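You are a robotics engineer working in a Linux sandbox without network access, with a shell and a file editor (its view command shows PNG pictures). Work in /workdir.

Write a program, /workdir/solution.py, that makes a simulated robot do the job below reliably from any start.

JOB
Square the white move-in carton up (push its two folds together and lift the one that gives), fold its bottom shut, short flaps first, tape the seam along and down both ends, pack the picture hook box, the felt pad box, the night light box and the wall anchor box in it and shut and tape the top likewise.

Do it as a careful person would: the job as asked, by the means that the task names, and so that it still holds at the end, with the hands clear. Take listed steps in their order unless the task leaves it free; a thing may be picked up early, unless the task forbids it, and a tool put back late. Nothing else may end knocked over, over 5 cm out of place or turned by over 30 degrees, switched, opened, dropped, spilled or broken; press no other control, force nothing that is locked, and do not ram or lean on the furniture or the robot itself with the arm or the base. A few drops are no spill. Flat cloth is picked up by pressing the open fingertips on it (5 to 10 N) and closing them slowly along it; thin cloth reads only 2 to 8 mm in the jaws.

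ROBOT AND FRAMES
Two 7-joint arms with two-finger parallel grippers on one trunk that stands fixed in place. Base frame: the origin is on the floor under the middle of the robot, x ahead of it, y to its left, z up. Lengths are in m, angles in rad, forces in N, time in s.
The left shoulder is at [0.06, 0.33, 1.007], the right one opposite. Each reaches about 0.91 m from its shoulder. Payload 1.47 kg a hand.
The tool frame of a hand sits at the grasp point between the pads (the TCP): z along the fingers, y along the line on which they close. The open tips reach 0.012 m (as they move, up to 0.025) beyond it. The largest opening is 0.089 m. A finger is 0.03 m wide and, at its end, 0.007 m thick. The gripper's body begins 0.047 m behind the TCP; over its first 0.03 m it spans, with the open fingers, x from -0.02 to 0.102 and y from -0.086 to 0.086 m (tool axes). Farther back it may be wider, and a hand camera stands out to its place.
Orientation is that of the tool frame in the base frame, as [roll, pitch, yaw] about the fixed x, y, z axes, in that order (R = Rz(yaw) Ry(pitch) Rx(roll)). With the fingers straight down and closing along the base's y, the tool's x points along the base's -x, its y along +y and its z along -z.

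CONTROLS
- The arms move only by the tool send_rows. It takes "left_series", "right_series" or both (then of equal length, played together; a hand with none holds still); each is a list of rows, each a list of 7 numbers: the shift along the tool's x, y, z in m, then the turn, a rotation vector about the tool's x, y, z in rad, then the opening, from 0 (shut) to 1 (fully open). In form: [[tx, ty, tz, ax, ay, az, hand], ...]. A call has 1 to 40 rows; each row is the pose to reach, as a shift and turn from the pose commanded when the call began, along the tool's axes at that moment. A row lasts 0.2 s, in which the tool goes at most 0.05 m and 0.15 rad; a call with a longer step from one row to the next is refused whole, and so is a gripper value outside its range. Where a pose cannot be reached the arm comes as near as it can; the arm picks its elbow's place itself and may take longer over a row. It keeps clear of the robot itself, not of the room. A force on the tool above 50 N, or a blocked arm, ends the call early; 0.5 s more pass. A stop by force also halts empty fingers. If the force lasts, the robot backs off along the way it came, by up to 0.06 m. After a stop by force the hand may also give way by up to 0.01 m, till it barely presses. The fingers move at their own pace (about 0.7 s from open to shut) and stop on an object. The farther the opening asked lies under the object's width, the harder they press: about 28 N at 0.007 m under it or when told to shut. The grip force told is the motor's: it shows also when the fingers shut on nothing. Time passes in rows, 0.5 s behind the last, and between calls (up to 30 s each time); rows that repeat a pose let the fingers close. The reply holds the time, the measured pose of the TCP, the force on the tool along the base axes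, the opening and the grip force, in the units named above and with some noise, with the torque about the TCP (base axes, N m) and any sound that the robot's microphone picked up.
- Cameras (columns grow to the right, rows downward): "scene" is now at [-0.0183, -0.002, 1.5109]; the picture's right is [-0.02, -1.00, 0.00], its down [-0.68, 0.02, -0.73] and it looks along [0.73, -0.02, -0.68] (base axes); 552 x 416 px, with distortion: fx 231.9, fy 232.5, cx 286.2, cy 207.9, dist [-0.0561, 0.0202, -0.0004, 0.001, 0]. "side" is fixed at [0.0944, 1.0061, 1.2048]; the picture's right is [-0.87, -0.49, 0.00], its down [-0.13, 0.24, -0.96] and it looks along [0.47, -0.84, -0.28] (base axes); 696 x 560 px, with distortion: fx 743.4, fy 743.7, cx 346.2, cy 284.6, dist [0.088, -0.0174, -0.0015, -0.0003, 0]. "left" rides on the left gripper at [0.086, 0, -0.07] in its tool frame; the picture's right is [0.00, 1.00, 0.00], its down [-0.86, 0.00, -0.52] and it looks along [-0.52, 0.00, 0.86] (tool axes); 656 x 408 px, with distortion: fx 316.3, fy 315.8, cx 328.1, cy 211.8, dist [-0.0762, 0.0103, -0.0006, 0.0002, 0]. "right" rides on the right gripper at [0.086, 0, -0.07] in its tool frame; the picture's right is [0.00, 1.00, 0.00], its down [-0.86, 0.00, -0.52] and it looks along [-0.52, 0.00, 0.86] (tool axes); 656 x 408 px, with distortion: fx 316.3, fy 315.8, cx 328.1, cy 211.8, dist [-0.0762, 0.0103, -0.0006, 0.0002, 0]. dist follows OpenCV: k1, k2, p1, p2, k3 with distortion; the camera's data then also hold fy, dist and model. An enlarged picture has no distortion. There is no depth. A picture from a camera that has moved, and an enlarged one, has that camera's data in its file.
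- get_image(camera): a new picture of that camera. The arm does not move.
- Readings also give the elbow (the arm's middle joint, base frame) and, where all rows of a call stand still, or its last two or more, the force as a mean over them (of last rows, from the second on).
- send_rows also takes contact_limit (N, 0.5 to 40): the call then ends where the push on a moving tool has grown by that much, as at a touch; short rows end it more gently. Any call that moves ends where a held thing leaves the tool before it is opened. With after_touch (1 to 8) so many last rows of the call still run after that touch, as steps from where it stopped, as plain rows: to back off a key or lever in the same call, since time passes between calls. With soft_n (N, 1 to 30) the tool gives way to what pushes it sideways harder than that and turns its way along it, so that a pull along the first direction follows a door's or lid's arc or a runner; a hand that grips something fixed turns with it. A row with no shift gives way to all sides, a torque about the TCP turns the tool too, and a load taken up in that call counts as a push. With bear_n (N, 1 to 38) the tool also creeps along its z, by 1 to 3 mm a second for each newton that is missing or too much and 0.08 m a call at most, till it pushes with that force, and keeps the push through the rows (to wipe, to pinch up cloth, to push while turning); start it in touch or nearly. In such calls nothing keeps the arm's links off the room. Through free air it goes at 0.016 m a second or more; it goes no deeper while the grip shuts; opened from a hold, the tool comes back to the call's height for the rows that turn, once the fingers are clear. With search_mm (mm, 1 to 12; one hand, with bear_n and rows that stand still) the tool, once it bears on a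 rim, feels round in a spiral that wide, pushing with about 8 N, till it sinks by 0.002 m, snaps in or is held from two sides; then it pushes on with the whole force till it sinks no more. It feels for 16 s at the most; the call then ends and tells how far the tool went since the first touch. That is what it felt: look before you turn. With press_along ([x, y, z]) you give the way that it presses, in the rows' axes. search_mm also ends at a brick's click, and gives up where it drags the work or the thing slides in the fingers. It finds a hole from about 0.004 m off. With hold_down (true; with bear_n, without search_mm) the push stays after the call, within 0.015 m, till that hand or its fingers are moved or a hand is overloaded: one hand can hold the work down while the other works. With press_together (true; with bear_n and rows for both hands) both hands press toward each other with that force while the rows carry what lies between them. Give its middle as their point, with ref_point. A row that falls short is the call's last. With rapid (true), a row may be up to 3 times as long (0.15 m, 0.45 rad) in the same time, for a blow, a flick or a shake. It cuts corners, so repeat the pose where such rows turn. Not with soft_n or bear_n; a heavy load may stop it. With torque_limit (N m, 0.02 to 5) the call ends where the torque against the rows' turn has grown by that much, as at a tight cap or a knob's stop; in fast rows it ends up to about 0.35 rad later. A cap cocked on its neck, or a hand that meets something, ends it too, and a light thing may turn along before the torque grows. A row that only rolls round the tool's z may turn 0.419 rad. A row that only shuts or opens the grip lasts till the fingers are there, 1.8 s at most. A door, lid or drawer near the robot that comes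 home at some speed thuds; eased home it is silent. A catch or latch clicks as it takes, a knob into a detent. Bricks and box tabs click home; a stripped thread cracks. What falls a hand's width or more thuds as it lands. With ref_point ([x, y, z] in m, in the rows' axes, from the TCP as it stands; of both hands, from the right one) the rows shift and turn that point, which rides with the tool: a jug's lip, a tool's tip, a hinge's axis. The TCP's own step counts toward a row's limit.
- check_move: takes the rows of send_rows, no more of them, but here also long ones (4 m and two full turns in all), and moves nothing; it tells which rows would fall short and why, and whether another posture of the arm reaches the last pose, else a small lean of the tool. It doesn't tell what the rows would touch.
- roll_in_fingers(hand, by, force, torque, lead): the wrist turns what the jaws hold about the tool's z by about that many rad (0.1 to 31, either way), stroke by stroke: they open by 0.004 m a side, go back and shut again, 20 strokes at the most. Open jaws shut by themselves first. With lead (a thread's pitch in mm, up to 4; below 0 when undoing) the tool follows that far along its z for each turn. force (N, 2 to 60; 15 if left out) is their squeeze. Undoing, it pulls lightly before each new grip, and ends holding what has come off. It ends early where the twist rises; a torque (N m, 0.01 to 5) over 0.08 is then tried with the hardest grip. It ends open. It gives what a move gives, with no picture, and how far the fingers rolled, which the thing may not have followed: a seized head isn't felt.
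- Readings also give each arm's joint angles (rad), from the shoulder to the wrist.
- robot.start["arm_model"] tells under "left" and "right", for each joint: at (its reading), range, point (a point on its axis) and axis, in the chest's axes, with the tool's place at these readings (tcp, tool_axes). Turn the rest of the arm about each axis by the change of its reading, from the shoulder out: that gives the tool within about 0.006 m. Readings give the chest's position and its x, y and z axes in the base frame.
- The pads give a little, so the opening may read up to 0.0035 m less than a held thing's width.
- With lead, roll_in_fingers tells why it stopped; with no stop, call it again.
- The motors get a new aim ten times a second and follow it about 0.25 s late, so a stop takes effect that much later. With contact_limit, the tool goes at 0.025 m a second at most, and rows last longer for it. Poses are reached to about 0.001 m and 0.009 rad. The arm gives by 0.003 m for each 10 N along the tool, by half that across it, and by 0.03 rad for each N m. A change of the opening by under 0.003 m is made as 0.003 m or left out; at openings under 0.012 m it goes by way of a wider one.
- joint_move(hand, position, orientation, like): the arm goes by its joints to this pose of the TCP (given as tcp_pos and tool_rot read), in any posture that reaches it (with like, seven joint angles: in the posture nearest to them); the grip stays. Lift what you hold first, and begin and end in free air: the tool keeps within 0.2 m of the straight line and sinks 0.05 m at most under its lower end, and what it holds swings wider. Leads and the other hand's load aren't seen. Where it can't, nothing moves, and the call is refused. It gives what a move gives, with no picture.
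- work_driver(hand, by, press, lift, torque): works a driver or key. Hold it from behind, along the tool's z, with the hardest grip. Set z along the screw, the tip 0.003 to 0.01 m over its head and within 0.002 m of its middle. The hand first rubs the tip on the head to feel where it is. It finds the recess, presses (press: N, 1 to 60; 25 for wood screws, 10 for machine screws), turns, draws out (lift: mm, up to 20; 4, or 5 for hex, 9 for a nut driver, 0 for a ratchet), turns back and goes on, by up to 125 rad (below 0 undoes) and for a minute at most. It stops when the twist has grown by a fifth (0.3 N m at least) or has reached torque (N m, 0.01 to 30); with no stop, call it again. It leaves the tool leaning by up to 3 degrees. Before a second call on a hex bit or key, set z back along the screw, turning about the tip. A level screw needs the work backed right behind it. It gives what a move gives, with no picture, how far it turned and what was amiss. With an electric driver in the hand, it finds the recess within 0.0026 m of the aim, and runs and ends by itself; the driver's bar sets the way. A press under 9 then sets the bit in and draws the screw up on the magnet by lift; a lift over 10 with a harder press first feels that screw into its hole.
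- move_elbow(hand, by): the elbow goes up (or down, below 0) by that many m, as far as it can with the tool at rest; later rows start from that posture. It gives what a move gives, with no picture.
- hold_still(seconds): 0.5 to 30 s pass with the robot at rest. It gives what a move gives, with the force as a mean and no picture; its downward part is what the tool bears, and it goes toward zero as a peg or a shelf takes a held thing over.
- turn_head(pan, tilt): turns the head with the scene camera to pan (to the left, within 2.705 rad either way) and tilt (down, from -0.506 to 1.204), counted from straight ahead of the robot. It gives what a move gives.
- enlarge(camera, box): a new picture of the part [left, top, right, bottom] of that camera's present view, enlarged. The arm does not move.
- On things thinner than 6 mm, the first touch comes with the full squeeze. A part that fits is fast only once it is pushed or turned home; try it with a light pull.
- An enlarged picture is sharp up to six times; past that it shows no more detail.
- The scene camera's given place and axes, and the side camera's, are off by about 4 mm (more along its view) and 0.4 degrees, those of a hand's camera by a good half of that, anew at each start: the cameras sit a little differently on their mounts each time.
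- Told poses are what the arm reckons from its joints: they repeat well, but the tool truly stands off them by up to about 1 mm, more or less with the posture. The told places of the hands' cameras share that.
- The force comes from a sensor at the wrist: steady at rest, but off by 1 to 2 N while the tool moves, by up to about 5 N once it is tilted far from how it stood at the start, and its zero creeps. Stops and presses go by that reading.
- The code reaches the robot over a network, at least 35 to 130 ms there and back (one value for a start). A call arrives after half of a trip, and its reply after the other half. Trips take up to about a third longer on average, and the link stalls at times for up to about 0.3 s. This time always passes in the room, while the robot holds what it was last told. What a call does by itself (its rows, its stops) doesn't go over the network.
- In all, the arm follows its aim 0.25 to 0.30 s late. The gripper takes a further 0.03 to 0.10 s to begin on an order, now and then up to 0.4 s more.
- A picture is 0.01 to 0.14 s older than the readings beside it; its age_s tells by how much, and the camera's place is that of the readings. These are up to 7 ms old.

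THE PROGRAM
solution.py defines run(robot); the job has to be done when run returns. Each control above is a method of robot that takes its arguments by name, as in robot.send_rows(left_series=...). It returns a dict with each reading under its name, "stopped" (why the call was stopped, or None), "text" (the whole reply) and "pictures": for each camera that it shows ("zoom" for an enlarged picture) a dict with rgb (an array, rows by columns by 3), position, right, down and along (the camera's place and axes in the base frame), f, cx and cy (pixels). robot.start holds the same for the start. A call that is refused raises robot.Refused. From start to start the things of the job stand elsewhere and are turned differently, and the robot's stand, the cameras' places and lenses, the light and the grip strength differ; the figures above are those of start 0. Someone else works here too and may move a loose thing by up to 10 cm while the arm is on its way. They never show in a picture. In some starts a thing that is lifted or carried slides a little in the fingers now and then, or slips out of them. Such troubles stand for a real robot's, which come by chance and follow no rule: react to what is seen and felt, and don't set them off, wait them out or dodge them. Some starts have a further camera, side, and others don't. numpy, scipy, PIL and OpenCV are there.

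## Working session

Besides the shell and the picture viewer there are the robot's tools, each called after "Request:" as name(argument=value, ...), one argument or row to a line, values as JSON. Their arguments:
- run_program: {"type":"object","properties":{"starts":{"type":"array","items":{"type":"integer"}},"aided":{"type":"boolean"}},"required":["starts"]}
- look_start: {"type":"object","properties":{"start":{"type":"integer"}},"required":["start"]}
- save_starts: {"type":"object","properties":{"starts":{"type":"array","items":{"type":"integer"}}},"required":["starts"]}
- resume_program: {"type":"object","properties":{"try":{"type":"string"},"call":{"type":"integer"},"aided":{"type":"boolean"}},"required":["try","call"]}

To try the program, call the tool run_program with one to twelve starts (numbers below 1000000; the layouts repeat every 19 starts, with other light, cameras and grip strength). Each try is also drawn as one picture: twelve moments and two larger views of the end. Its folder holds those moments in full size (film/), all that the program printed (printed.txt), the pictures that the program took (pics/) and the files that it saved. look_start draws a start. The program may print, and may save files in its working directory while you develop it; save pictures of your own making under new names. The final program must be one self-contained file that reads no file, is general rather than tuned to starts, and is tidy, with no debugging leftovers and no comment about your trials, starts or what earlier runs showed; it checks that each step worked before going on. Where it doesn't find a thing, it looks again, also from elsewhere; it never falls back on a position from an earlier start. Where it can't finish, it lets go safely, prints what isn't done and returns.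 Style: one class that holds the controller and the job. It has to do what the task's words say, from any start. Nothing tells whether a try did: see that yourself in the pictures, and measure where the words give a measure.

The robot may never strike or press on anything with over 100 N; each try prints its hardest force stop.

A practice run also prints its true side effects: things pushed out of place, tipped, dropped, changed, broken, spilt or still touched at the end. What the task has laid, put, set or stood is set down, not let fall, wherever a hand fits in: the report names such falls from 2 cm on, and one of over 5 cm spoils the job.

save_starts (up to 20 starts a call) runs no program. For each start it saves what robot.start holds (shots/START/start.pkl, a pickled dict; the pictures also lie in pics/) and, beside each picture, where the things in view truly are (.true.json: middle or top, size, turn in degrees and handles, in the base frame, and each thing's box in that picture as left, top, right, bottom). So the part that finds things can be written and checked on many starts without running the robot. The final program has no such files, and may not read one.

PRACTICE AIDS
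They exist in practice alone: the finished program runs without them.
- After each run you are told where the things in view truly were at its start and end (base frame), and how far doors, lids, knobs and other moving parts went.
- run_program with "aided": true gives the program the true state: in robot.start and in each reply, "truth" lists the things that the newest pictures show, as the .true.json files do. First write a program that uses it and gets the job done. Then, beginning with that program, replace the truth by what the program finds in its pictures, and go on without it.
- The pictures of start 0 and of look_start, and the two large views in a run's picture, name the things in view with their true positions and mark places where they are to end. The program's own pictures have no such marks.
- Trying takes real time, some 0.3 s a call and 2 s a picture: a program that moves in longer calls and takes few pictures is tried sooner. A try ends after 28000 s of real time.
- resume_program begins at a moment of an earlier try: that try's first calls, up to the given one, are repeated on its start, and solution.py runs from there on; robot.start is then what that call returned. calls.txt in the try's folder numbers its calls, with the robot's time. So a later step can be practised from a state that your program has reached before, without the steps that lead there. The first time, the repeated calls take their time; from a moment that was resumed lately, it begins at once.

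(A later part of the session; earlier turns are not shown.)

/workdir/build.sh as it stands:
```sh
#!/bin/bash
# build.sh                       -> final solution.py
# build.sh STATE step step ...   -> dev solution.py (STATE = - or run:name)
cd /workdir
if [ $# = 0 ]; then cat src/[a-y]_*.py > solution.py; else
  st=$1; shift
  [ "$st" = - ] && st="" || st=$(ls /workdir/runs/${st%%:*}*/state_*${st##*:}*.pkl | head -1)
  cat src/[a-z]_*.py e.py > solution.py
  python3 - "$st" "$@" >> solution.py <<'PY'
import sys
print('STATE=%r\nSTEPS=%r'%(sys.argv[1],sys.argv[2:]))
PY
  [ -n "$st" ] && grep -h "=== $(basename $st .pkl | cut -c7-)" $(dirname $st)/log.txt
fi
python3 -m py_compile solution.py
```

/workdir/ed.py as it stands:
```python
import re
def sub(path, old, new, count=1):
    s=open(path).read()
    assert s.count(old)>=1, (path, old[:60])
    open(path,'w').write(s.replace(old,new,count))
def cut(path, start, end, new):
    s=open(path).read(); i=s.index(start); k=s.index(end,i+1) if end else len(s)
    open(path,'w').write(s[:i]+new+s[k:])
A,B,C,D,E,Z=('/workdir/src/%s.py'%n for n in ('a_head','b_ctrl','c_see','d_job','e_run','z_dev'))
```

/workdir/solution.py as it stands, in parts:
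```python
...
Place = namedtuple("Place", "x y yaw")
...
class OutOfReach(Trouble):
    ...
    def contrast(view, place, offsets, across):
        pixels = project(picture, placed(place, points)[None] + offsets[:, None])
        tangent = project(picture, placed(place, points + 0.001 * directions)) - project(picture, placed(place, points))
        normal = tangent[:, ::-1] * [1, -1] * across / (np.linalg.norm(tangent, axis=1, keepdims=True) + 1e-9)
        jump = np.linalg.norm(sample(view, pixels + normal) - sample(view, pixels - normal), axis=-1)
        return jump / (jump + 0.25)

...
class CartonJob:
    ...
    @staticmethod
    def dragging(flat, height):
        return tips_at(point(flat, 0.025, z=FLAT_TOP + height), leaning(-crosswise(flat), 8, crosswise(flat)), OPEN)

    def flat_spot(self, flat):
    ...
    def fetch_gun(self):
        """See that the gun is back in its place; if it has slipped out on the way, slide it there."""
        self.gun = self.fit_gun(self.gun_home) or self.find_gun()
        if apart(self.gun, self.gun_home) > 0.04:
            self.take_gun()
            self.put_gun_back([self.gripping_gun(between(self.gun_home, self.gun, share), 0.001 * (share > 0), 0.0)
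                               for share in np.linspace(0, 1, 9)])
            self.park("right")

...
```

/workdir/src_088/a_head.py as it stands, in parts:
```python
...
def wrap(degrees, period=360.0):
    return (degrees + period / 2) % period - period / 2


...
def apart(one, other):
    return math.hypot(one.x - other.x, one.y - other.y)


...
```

```bash
cd /workdir && python3 - <<'EOF'
from ed import *
sub(D,'''        if apart(self.gun, self.gun_home) > 0.04:
''','''        if apart(self.gun, self.gun_home) > 0.04 or abs(wrap(self.gun.yaw - self.gun_home.yaw)) > 25:
''')
sub(D,'''    def dragging(flat, height):
''','''    def dragging(flat, height):
        """Both open fingertips over the level part of the top layer, so that they hold its turn."""
''')
EOF
./build.sh - '0:' && python3 -W ignore dry.py 2>&1 | tail -22 | cut -c1-160; ./build.sh; awk 'length>120' solution.py; wc -l solution.py; python3 -m pyflakes solution.py 2>&1 | head; grep -nE 'open\(|pickle|truth|start [0-9]|trial|debug|TODO' solution.py; cat src/a_head.py
```

```text
0 358 sw=(0.63,-0.15,-14.0) tu=(0.63,-0.15,-14.0)
1 354 sw=(0.59,-0.12,-22.0) tu=(0.59,-0.12,-22.0)
2 352 sw=(0.63,-0.15,-14.0) tu=(0.63,-0.15,-14.0)
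3 374 sw=(0.62,-0.18,-14.0) tu=(0.6,-0.18,-10.0) aside walll=(0.58,0.28,-20.0)
4 354 sw=(0.61,-0.13,-22.0) tu=(0.61,-0.15,-14.0)
5 376 sw=(0.64,-0.14,-14.0) tu=(0.64,-0.13,-14.0) aside nighl=(0.62,0.26,-20.0) aside walll=(0.62,0.26,-20.0)
6 348 stand_up.l=(-0.0,0.92) sw=(0.63,-0.15,-14.0) tu=(0.63,-0.15,-14.0)
7 354 sw=(0.63,-0.15,-14.0) tu=(0.62,-0.15,-14.0)
8 363 sw=(0.63,-0.15,-14.0) tu=(0.63,-0.15,-14.0)
9 360 sw=(0.61,-0.21,-14.0) tu=(0.58,-0.22,-10.0)
10 360 sw=(0.62,-0.15,-14.0) tu=(0.62,-0.15,-14.0)
11 364 sw=(0.58,-0.27,-14.0) tu=(0.54,-0.28,-14.0)
12 356 sw=(0.63,-0.15,-14.0) tu=(0.63,-0.15,-14.0)
13 363 sw=(0.61,-0.21,-14.0) tu=(0.59,-0.21,-10.0)
14 364 sw=(0.62,-0.2,-14.0) tu=(0.59,-0.2,-10.0)
15 360 sw=(0.64,-0.16,-14.0) tu=(0.62,-0.16,-22.0)
16 347 sw=(0.64,-0.14,-14.0) tu=(0.64,-0.13,-14.0)
17 355 sw=(0.63,-0.15,-14.0) tu=(0.62,-0.15,-14.0)
18 358 sw=(0.64,-0.17,-14.0) tu=(0.63,-0.16,-14.0)
1735 solution.py
python3.13: No module named pyflakes
428:            trials = []
430:                trial = lead._replace(yaw=lead.yaw + k * yaw_step)
431:                scores = contrast(view, trial, offsets, across).mean(1)
432:                trials += [(scores[i], Place(trial.x + offsets[i, 0], trial.y + offsets[i, 1], trial.yaw))
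434:            found += trials
"""Square up a flat carton, tape its bottom, pack four small boxes and tape its top."""
import contextlib
import math
import re
from collections import namedtuple
from functools import partial

import cv2
import numpy as np
from scipy.optimize import least_squares
from scipy.spatial.transform import Rotation

HANDS = ("left", "right")
SIDES = {"left": 1, "right": -1}
UP = np.array([0.0, 0.0, 1.0])
AHEAD = np.array([1.0, 0.0, 0.0])
TABLE = 0.74
LEFT_HALF, RIGHT_HALF = np.array([0.68, 0.14, TABLE]), np.array([0.68, -0.48, TABLE])

# The carton: walls between their creases, card and flaps.
LENGTH, WIDTH, HEIGHT, CARD, FLAP = 0.22, 0.15, 0.102, 0.0035, 0.075
SHORT_HINGE = HEIGHT / 2 - 0.004          # above the walls' middle
SHEAR = 2                                 # degrees by which the creases spring back with the short flaps folded in
FLAT = (LENGTH + WIDTH, HEIGHT + 2 * FLAP)
FLAT_TOP = TABLE + 0.008
ON_FLAPS = TABLE + FLAP + HEIGHT / 2      # height of the walls' middle, bottom up
ON_END = TABLE + (LENGTH + CARD) / 2      # the same, standing on an end
UPRIGHT = TABLE + (HEIGHT + CARD) / 2     # the same, standing on its bottom

# How its upper flaps may stand: the left, the near, the right and the far one, in degrees inward.
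ALL_UP, LONG_UP, SHORT_UP = (0, 0, 0, 0), (0, None, 0, None), (None, 0, None, 0)
FAR_UP, AJAR, SHUT = (None, None, None, 0), (45, None, 45, None), (None,) * 4
SHORT_SPRUNG = ((None, 55, None, 0), (None, 55, None, 55))
SPREAD = {"left": -35, "right": -85}      # beyond where the long flaps rest while the carton is packed

# The boxes in packing order, with the colours of their lids. They go into two stacks across the seam.
Box = namedtuple("Box", "name length width height label stripe")
BOXES = (
    Box("picture hook box", 0.082, 0.052, 0.034, "yellow", "black"),
    Box("felt pad box", 0.084, 0.048, 0.028, "green", "white"),
    Box("night light box", 0.078, 0.056, 0.038, "azure", "yellow"),
    Box("wall anchor box", 0.080, 0.050, 0.033, "red", "white"),
)
BOARD = TABLE + 0.009                     # what they lie on at first
FLOOR = TABLE + 0.009                     # of the upright carton
STACKS = ((0.032, 26), (-0.043, 0))       # near edge along the seam, and the lean that clears the end wall
BOX_PITCH = 20                            # of the fingers, which keeps the camera above the carton's rim

# The tape gun lying on its side; x runs from the middle of its roll toward its tip.
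GUN = namedtuple("Tool", "name")("tape gun")
GUN_GRIP = np.array([-0.083, -0.0255, TABLE + 0.036])
GUN_RIM = np.array([0.106, -0.064, TABLE + 0.001])   # what it leans on when it is tilted
GUN_BUTT = np.array([-0.1885, -0.0255, TABLE + 0.029])
ROLLER = np.array([0.108, -0.0595, TABLE + 0.030])
ROLLER_RADIUS = 0.0125
HUB_RADIUS, ROLL_RADIUS, ROLL_TOP = 0.0365, 0.054, TABLE + 0.055
TAPE_ENDS = {ON_FLAPS: 0.066, UPRIGHT: 0.050}        # how far the roller goes down an end wall
NEAR_LEAN = 63                            # of the gun at the near wall, which it then meets almost end on

OPEN = 0.089
FAST, EASY, SLOW = 0.04, 0.012, 0.004     # metres a row
SHOULDERS = {"left": np.array([0.06, 0.33, 1.007]), "right": np.array([0.06, -0.33, 1.007])}
PARKED = {"left": np.array([0.38, 0.64, 1.08]), "right": np.array([0.38, -0.64, 1.08])}
LEAST_TWIST = {"left": -225.0, "right": -170.0}
HAND_CORNERS = np.array([(x, y * side, z) for side in (-1, 1) for x, y, z in (
    (0.0, 0.09, -0.055), (0.108, 0.02, -0.068), (-0.058, 0.02, -0.122), (-0.038, 0.051, -0.15))])
SIGHT_DOUBT = np.array([0.006] * 3 + [0.007] * 3)    # of the scene camera's place and axes

MAP_CORNER, MAP_CELL, MAP_SHAPE = np.array([0.25, -0.9]), 0.004, (220, 380)

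Pose = namedtuple("Pose", "at axes gap", defaults=(None,))
Place = namedtuple("Place", "x y yaw")
Shape = namedtuple("Shape", "base rise flaps", defaults=((),))


class Trouble(Exception):
    """A step has not worked."""


class OutOfReach(Trouble):
    """An arm has fallen short of its pose."""


def sin(degrees):
    return math.sin(math.radians(degrees))


def cos(degrees):
    return math.cos(math.radians(degrees))


def wrap(degrees, period=360.0):
    return (degrees + period / 2) % period - period / 2


def unit(vector):
    return np.asarray(vector, float) / np.linalg.norm(vector)


def heading(degrees):
    return np.array([cos(degrees), sin(degrees), 0.0])


def bearing(vector):
    return math.degrees(math.atan2(vector[1], vector[0]))


def point(place, along=0.0, across=0.0, z=0.0):
    """A point given in the frame of a thing on the table; z is its height above the floor."""
    c, s = cos(place.yaw), sin(place.yaw)
    return np.array([place.x + along * c - across * s, place.y + along * s + across * c, z])


def between(start, end, share):
    return Place(*(a + (b - a) * share for a, b in zip(start, end)))


def apart(one, other):
    return math.hypot(one.x - other.x, one.y - other.y)


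def frame(z, x):
    """Tool axes with the fingers along z and the camera toward x."""
    z = unit(z)
    x = unit(x - z * (x @ z))
    y = np.array([z[1] * x[2] - z[2] * x[1], z[2] * x[0] - z[0] * x[2], z[0] * x[1] - z[1] * x[0]])
    return np.column_stack([x, y, z])


def leaning(toward, degrees, camera):
    """Tool axes with the fingers down and the wrist leaning toward a direction."""
    return frame(-UP * cos(degrees) - toward * sin(degrees), camera)


def finger_reach(gap):
    """How far the fingertips stand beyond the TCP at this opening."""
    return math.sqrt(0.055 ** 2 - (gap / 2 - 0.009) ** 2) - 0.0298


def tips_at(at, axes, gap=0.0):
    """The pose that has the middle between the fingertips at this point."""
    return Pose(at - axes[:, 2] * finger_reach(gap), axes, gap)


def touching(at, normal, axes, gap=0.0):
    """The pose whose fingertips just touch the face that has this point and normal."""
    depth = 0.014 * abs(axes[:, 0] @ normal) + (gap / 2 + 0.007) * abs(axes[:, 1] @ normal)
    return tips_at(at + normal * depth, axes, gap)


def shifted(pose, by):
    return pose._replace(at=pose.at + by)


def joined(outer, inner):
    """A pose that is given in the frame of another, in the frame that holds that one."""
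    return Pose(outer.at + outer.axes @ inner.at, outer.axes @ inner.axes, inner.gap)


def inverse(pose):
    return Pose(-pose.axes.T @ pose.at, pose.axes.T, pose.gap)


def crosswise(place):
    """The direction across a thing that points away from the robot."""
    return heading(wrap(place.yaw + 90, 180))


def lying_pose(place, z=0.0):
    return Pose(point(place, z=z), frame(UP, heading(place.yaw)))


def swing_twist(axes):
    """Split tool axes into the tilt from straight down and the camera's heading."""
    z = axes[:, 2]
    level = math.hypot(z[0], z[1])
    swing = np.array([z[1], -z[0], 0.0]) * (math.atan2(level, -z[2]) / max(level, 1e-9))
    return swing, bearing(Rotation.from_rotvec(-swing).apply(axes[:, 0]))


def from_swing_twist(swing, twist):
    return Rotation.from_rotvec(swing).as_matrix() @ frame(-UP, heading(twist))


def turn_between(one, other):
    return Rotation.from_matrix(one.T @ other).as_rotvec()


def spare_reach(hand, pose):
    """How far the wrist stays inside the range of its arm, neither stretched nor folded."""
    z = pose.axes[:, 2]
    offset = pose.at - 0.247 * z - SHOULDERS[hand]
    axial = offset @ z
    span = np.hypot(axial, np.sqrt(np.maximum((offset ** 2).sum(-1) - axial ** 2, 0.0)) - 0.076)
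    return np.minimum(0.645 - span, span - 0.125)


def within_reach(hand, pose, spare=0.012):
    """A pose in free air, drawn toward the shoulder as far as the arm needs."""
    back = unit((SHOULDERS[hand] - pose.at) * [1, 1, 0])
    for distance in np.arange(0.0, 0.2, 0.002):
        if spare_reach(hand, shifted(pose, back * distance)) > spare:
            return shifted(pose, back * distance)
    return pose


def spare_room(carton, pose):
    """How far a hand stays from the upright carton and its spread flaps."""
    corners = pose.at + HAND_CORNERS @ pose.axes.T
    along, across = local(carton, corners)
    side = WIDTH / 2 + np.interp(corners[:, 2], [UPRIGHT + HEIGHT / 2, UPRIGHT + HEIGHT / 2 + FLAP], [0.003, 0.035])
    return np.max([abs(along) - LENGTH / 2, abs(across) - side, corners[:, 2] - TABLE - HEIGHT - FLAP], axis=0).min()


def corrected(picture, error):
    """The picture with its camera shifted and turned."""
    turn = Rotation.from_rotvec(error[3:])
    return dict(picture, position=picture["position"] + error[:3],
                **{key: turn.apply(picture[key]) for key in ("right", "down", "along")})


def project(picture, points):
    """Pixels (column, row) of points in the base frame."""
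    offset = np.asarray(points, float) - np.asarray(picture["position"])
    depth = np.maximum(offset @ np.asarray(picture["along"]), 1e-3)
    x = np.clip(offset @ np.asarray(picture["right"]) / depth, -2.0, 2.0)
    y = np.clip(offset @ np.asarray(picture["down"]) / depth, -2.0, 2.0)
    if picture.get("dist") is not None:
        k1, k2, p1, p2, k3 = picture["dist"]
        r = x * x + y * y
        bulge = 1 + r * (k1 + r * (k2 + r * k3))
        x, y = (x * bulge + 2 * p1 * x * y + p2 * (r + 2 * x * x),
                y * bulge + 2 * p2 * x * y + p1 * (r + 2 * y * y))
    return np.stack([picture["cx"] + picture["f"] * x,
                     picture["cy"] + (picture.get("fy") or picture["f"]) * y], -1)


def sight_lines(picture, pixels):
    """The directions in which the camera sees these pixels."""
    lens = np.array([[picture["f"], 0, picture["cx"]],
                     [0, picture.get("fy") or picture["f"], picture["cy"]],
                     [0, 0, 1]])
    level = cv2.undistortPoints(np.float64(pixels)[:, None], lens, np.float64(picture.get("dist", np.zeros(5))))[:, 0]
    return picture["along"] + level @ np.array([picture["right"], picture["down"]])


def sample(image, pixels, border=cv2.BORDER_REPLICATE):
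    pixels = np.atleast_2d(pixels).astype(np.float32)
    grid = pixels if pixels.ndim == 3 else pixels[None]
    values = cv2.remap(image, grid[..., 0], grid[..., 1], cv2.INTER_LINEAR, borderMode=border)
    return values if pixels.ndim == 3 else values[0]


def placed(place, points):
    """Points of a thing's own frame in the base frame."""
    c, s = cos(place.yaw), sin(place.yaw)
    return np.asarray(points) @ np.array([[c, s, 0], [-s, c, 0], [0, 0, 1]]) + [place.x, place.y, 0]


def local(place, points):
    """Points of the base frame along and across a thing."""
    offset = points - point(place)
    return offset @ heading(place.yaw), offset @ heading(place.yaw + 90)


def lattice(xs, ys, z):
    x, y = np.meshgrid(xs, ys, indexing="ij")
    return np.stack([x, y, np.full_like(x, z)], -1)


def patch(back, front, right, left):
    """Points that fill a rectangle in a thing's own frame."""
    along, across = (np.linspace(a, b, 2 + int((b - a) / 0.03)) for a, b in ((back, front), (right, left)))
    return lattice(along, across, 0.0).reshape(-1, 3)


MAP = lattice(*(MAP_CORNER[i] + MAP_CELL * np.arange(MAP_SHAPE[i]) for i in range(2)), 0.0)


def plan_view(picture, z):
    """The picture as a map of the level plane at height z; black where it is not seen."""
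    return sample(picture["rgb"], project(picture, MAP + z * UP), cv2.BORDER_CONSTANT)


def colours(rgb):
    """Masks of the colours that tell the things apart."""
    r, g, b = np.moveaxis(np.log(rgb.astype(np.float32) + 8), -1, 0)
    seen = rgb.max(-1) > 0
    return {
        "blue": (b - r > 0.22) & (b - g > 0.05),
        "azure": (b - r > 0.6) & (b - g > 0.22) & (b > math.log(90)),
        "white": (abs(b - r) < 0.22) & (abs(g - r) < 0.15) & (g > math.log(105)),
        "red": (r - g > 0.6) & (g - b < 0.25),
        "orange": (r - b > 0.75) & (g - b > 0.3) & (r - g > 0.28),
        "yellow": (g - b > 0.6) & (r - g < 0.28),
        "green": (g - r > 0.22) & (g - b > 0.1),
        "black": seen & (rgb.max(-1) < 75),
        "seen": seen,
    }


def best_match(layers, stencil, radius, yaws):
    """Place and score of the best match of a stencil, which gives one weight map a layer."""
    cells = np.arange(-round(radius / MAP_CELL), round(radius / MAP_CELL) + 1) * MAP_CELL
    x, y = np.meshgrid(cells, cells, indexing="ij")
    best = (-np.inf, None)
    for yaw in yaws:
        weights = stencil(x * cos(yaw) + y * sin(yaw), y * cos(yaw) - x * sin(yaw))
        shares = [cv2.filter2D(layer.astype(np.float32), -1, np.float32(weight / weight.sum()),
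                               borderType=cv2.BORDER_CONSTANT) for layer, weight in zip(layers, weights)]
        score = np.prod(np.maximum(shares, 0.0), axis=0) ** (1 / len(layers))
        cell = np.unravel_index(score.argmax(), score.shape)
        if score[cell] > best[0]:
            best = (float(score[cell]), Place(*(MAP_CORNER + MAP_CELL * np.array(cell)), float(yaw)))
    return best[1], best[0]


def outline(corners, closed=True):
    corners = [np.asarray(corner, float) for corner in corners]
    return list(zip(corners, corners[1:] + corners[:1] * closed))


def rectangle(length, width, z):
    return outline([(a * length / 2, b * width / 2, z) for a, b in ((1, 1), (-1, 1), (-1, -1), (1, -1))])


def circle(radius, z):
    return outline([heading(angle) * radius + UP * z for angle in range(0, 360, 15)])


FLAT_EDGES = rectangle(*FLAT, FLAT_TOP)
GUN_EDGES = circle(ROLL_RADIUS, ROLL_TOP) + circle(HUB_RADIUS, ROLL_TOP) + [
    (np.array([-0.185, side, z]), np.array([-0.065, side, z]))
    for side, z in ((-0.0375, TABLE + 0.04), (-0.0135, TABLE + 0.02))]
GUN_PADS = Pose(GUN_GRIP, frame(heading(90), AHEAD))


def on_gun(pitch):
    """The hand on the gun's handle, in the gun's frame."""
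    return Pose(GUN_GRIP, leaning(-AHEAD, pitch, AHEAD), 0.0)


def slipped(hold, along, turn, aside=0.0):
    """A hold on the gun after that has slid along the pads and turned between them (in rad)."""
    pads = joined(GUN_PADS, inverse(lying_pose(Place(along, 0.0, math.degrees(turn)), aside)))
    return joined(pads, joined(inverse(GUN_PADS), hold))


def upright_hold(gun):
    """The most upright hold that is in reach: it leaves the wrist most room at the carton's near wall."""
    holds = [on_gun(pitch) for pitch in range(0, 36, 5)]
    return next((hold for hold in holds if spare_reach("right", joined(lying_pose(gun), hold)) > 0.012), holds[-1])


def block(length, width, height, foot=TABLE):
    return Shape(np.array([corner for corner, _ in rectangle(length, width, foot)]), UP * height)


def tube(angle):
    """The carton on its side with its end walls raised by this angle, in the frame of the flat."""
    fold = np.array([-FLAT[0] / 2, -FLAT[1] / 2, TABLE + CARD / 2])
    wall = np.array([WIDTH * cos(angle), 0.0, WIDTH * sin(angle) + CARD])
    return Shape(fold + [0 * AHEAD, LENGTH * AHEAD, LENGTH * AHEAD + wall, wall], np.array([0.0, FLAT[1], 0.0]))


def standing(middle, angles, shear=SHEAR):
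    """The carton with its walls' middle at this height and those upper flaps that have an angle."""
    base, rise, _ = block(LENGTH + CARD, WIDTH + CARD, middle + HEIGHT / 2 - TABLE)
    base[:, 0] += base[:, 1] * sin(shear if middle == ON_FLAPS else -shear)
    flaps = [(a + 0.005 * unit(b - a), b - 0.005 * unit(b - a),
              FLAP * (UP * cos(angle) - unit((a + b) * [1, 1, 0]) * sin(angle)))
             for (a, b), angle in zip(outline(base + rise), angles) if angle is not None]
    return Shape(base, rise, flaps)


ENDWISE = Shape(block(HEIGHT + FLAP, WIDTH + CARD, 0.0).base - FLAP / 2 * AHEAD, (LENGTH + CARD) * UP)


def seen_edges(picture, place, shape):
    """The edges of those faces of a prism that look toward the camera, and the outlines of its flaps."""
    def keyed(lines):
        return {tuple(np.round(a + b, 4)): (a, b) for a, b in lines}

    base, rise, flaps = shape
    eye = np.array([*local(place, np.asarray(picture["position"])), picture["position"][2]])
    edges = {}
    for face in [base, base + rise] + [np.array([a, b, b + rise, a + rise]) for a, b in outline(base)]:
        normal = unit(np.cross(face[1] - face[0], face[2] - face[1]))
        normal *= np.sign(normal @ (face.mean(0) - base.mean(0) - rise / 2))
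        if normal @ unit(eye - face.mean(0)) > 0.08:
            edges.update(keyed(outline(face)))
    for a, b, flap in flaps:
        edges.pop(*keyed([(a, b)]), None)
        edges.update(keyed(outline([a, a + flap, b + flap, b], closed=False)))
    return list(edges.values())


def fit_edges(picture, edges, guess, shift, turn):
    """Slide and turn a thing's edges onto those in the picture: its place and the share that is seen."""
    points, directions = [], []
    spacing = sum(np.linalg.norm(b - a) for a, b in edges) / 130
    for a, b in edges:
        count = max(1, round(np.linalg.norm(b - a) / spacing))
        points += [a + (b - a) * (i + 0.5) / count for i in range(count)]
        directions += [unit(b - a)] * count
    points, directions = np.array(points), np.array(directions)
    size = np.sqrt((points[:, :2] ** 2).sum(1).mean())
    metres = np.linalg.norm(placed(guess, points.mean(0)) - picture["position"]) / picture["f"]
    image = np.log(picture["rgb"].astype(np.float32) + 25)

    def contrast(view, place, offsets, across):
        pixels = project(picture, placed(place, points)[None] + offsets[:, None])
        tangent = project(picture, placed(place, points + 0.001 * directions)) - project(picture, placed(place, points))
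        normal = tangent[:, ::-1] * [1, -1] * across / (np.linalg.norm(tangent, axis=1, keepdims=True) + 1e-9)
        jump = np.linalg.norm(sample(view, pixels + normal) - sample(view, pixels - normal), axis=-1)
        return jump / (jump + 0.25)

    step = max(min(shift / 5, size / 22), 0.8 * metres)
    leads = [guess]
    while True:
        across = max(1.2, step / metres)
        view = cv2.GaussianBlur(image, (0, 0), 0.6 * across)
        span = np.arange(-round(shift / step), round(shift / step) + 1) * step
        offsets = lattice(span, span, 0.0).reshape(-1, 3)
        yaw_step = math.degrees(step / size)
        found = []
        for lead in leads:
            trials = []
            for k in range(-round(turn / yaw_step), round(turn / yaw_step) + 1):
                trial = lead._replace(yaw=lead.yaw + k * yaw_step)
                scores = contrast(view, trial, offsets, across).mean(1)
                trials += [(scores[i], Place(trial.x + offsets[i, 0], trial.y + offsets[i, 1], trial.yaw))
                           for i in np.argsort(scores)[-12:]]
            found += trials
        leads = []
        for _, place in sorted(found, reverse=True):
            if len(leads) < 4 and all(apart(place, other) + size * abs(math.radians(place.yaw - other.yaw))
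                                      > 2.5 * step for other in leads):
                leads.append(place)
        if step < 0.6 * metres:
            seen = contrast(view, leads[0], np.zeros((1, 3)), 1.5) > 0.25
            return leads[0], float(seen.mean())
        shift, turn, step = step, yaw_step * (turn > 0), step / 2
```

```bash
cd /workdir && python3 - <<'EOF'
from ed import *
cut(A,'            trials = []\n','        leads = []\n','''            for k in range(-round(turn / yaw_step), round(turn / yaw_step) + 1):
                turned = lead._replace(yaw=lead.yaw + k * yaw_step)
                scores = contrast(view, turned, offsets, across).mean(1)
                found += [(scores[i], Place(turned.x + offsets[i, 0], turned.y + offsets[i, 1], turned.yaw))
                          for i in np.argsort(scores)[-12:]]
''')
EOF
./build.sh && cp solution.py v/final_092.py && rm -rf src_092 && cp -r src src_092 && sed -n 420,442p solution.py
```

```text
    while True:
        across = max(1.2, step / metres)
        view = cv2.GaussianBlur(image, (0, 0), 0.6 * across)
        span = np.arange(-round(shift / step), round(shift / step) + 1) * step
        offsets = lattice(span, span, 0.0).reshape(-1, 3)
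        yaw_step = math.degrees(step / size)
        found = []
        for lead in leads:
            for k in range(-round(turn / yaw_step), round(turn / yaw_step) + 1):
                turned = lead._replace(yaw=lead.yaw + k * yaw_step)
                scores = contrast(view, turned, offsets, across).mean(1)
                found += [(scores[i], Place(turned.x + offsets[i, 0], turned.y + offsets[i, 1], turned.yaw))
                          for i in np.argsort(scores)[-12:]]
        leads = []
        for _, place in sorted(found, reverse=True):
            if len(leads) < 4 and all(apart(place, other) + size * abs(math.radians(place.yaw - other.yaw))
                                      > 2.5 * step for other in leads):
                leads.append(place)
        if step < 0.6 * metres:
            seen = contrast(view, leads[0], np.zeros((1, 3)), 1.5) > 0.25
            return leads[0], float(seen.mean())
        shift, turn, step = step, yaw_step * (turn > 0), step / 2
```

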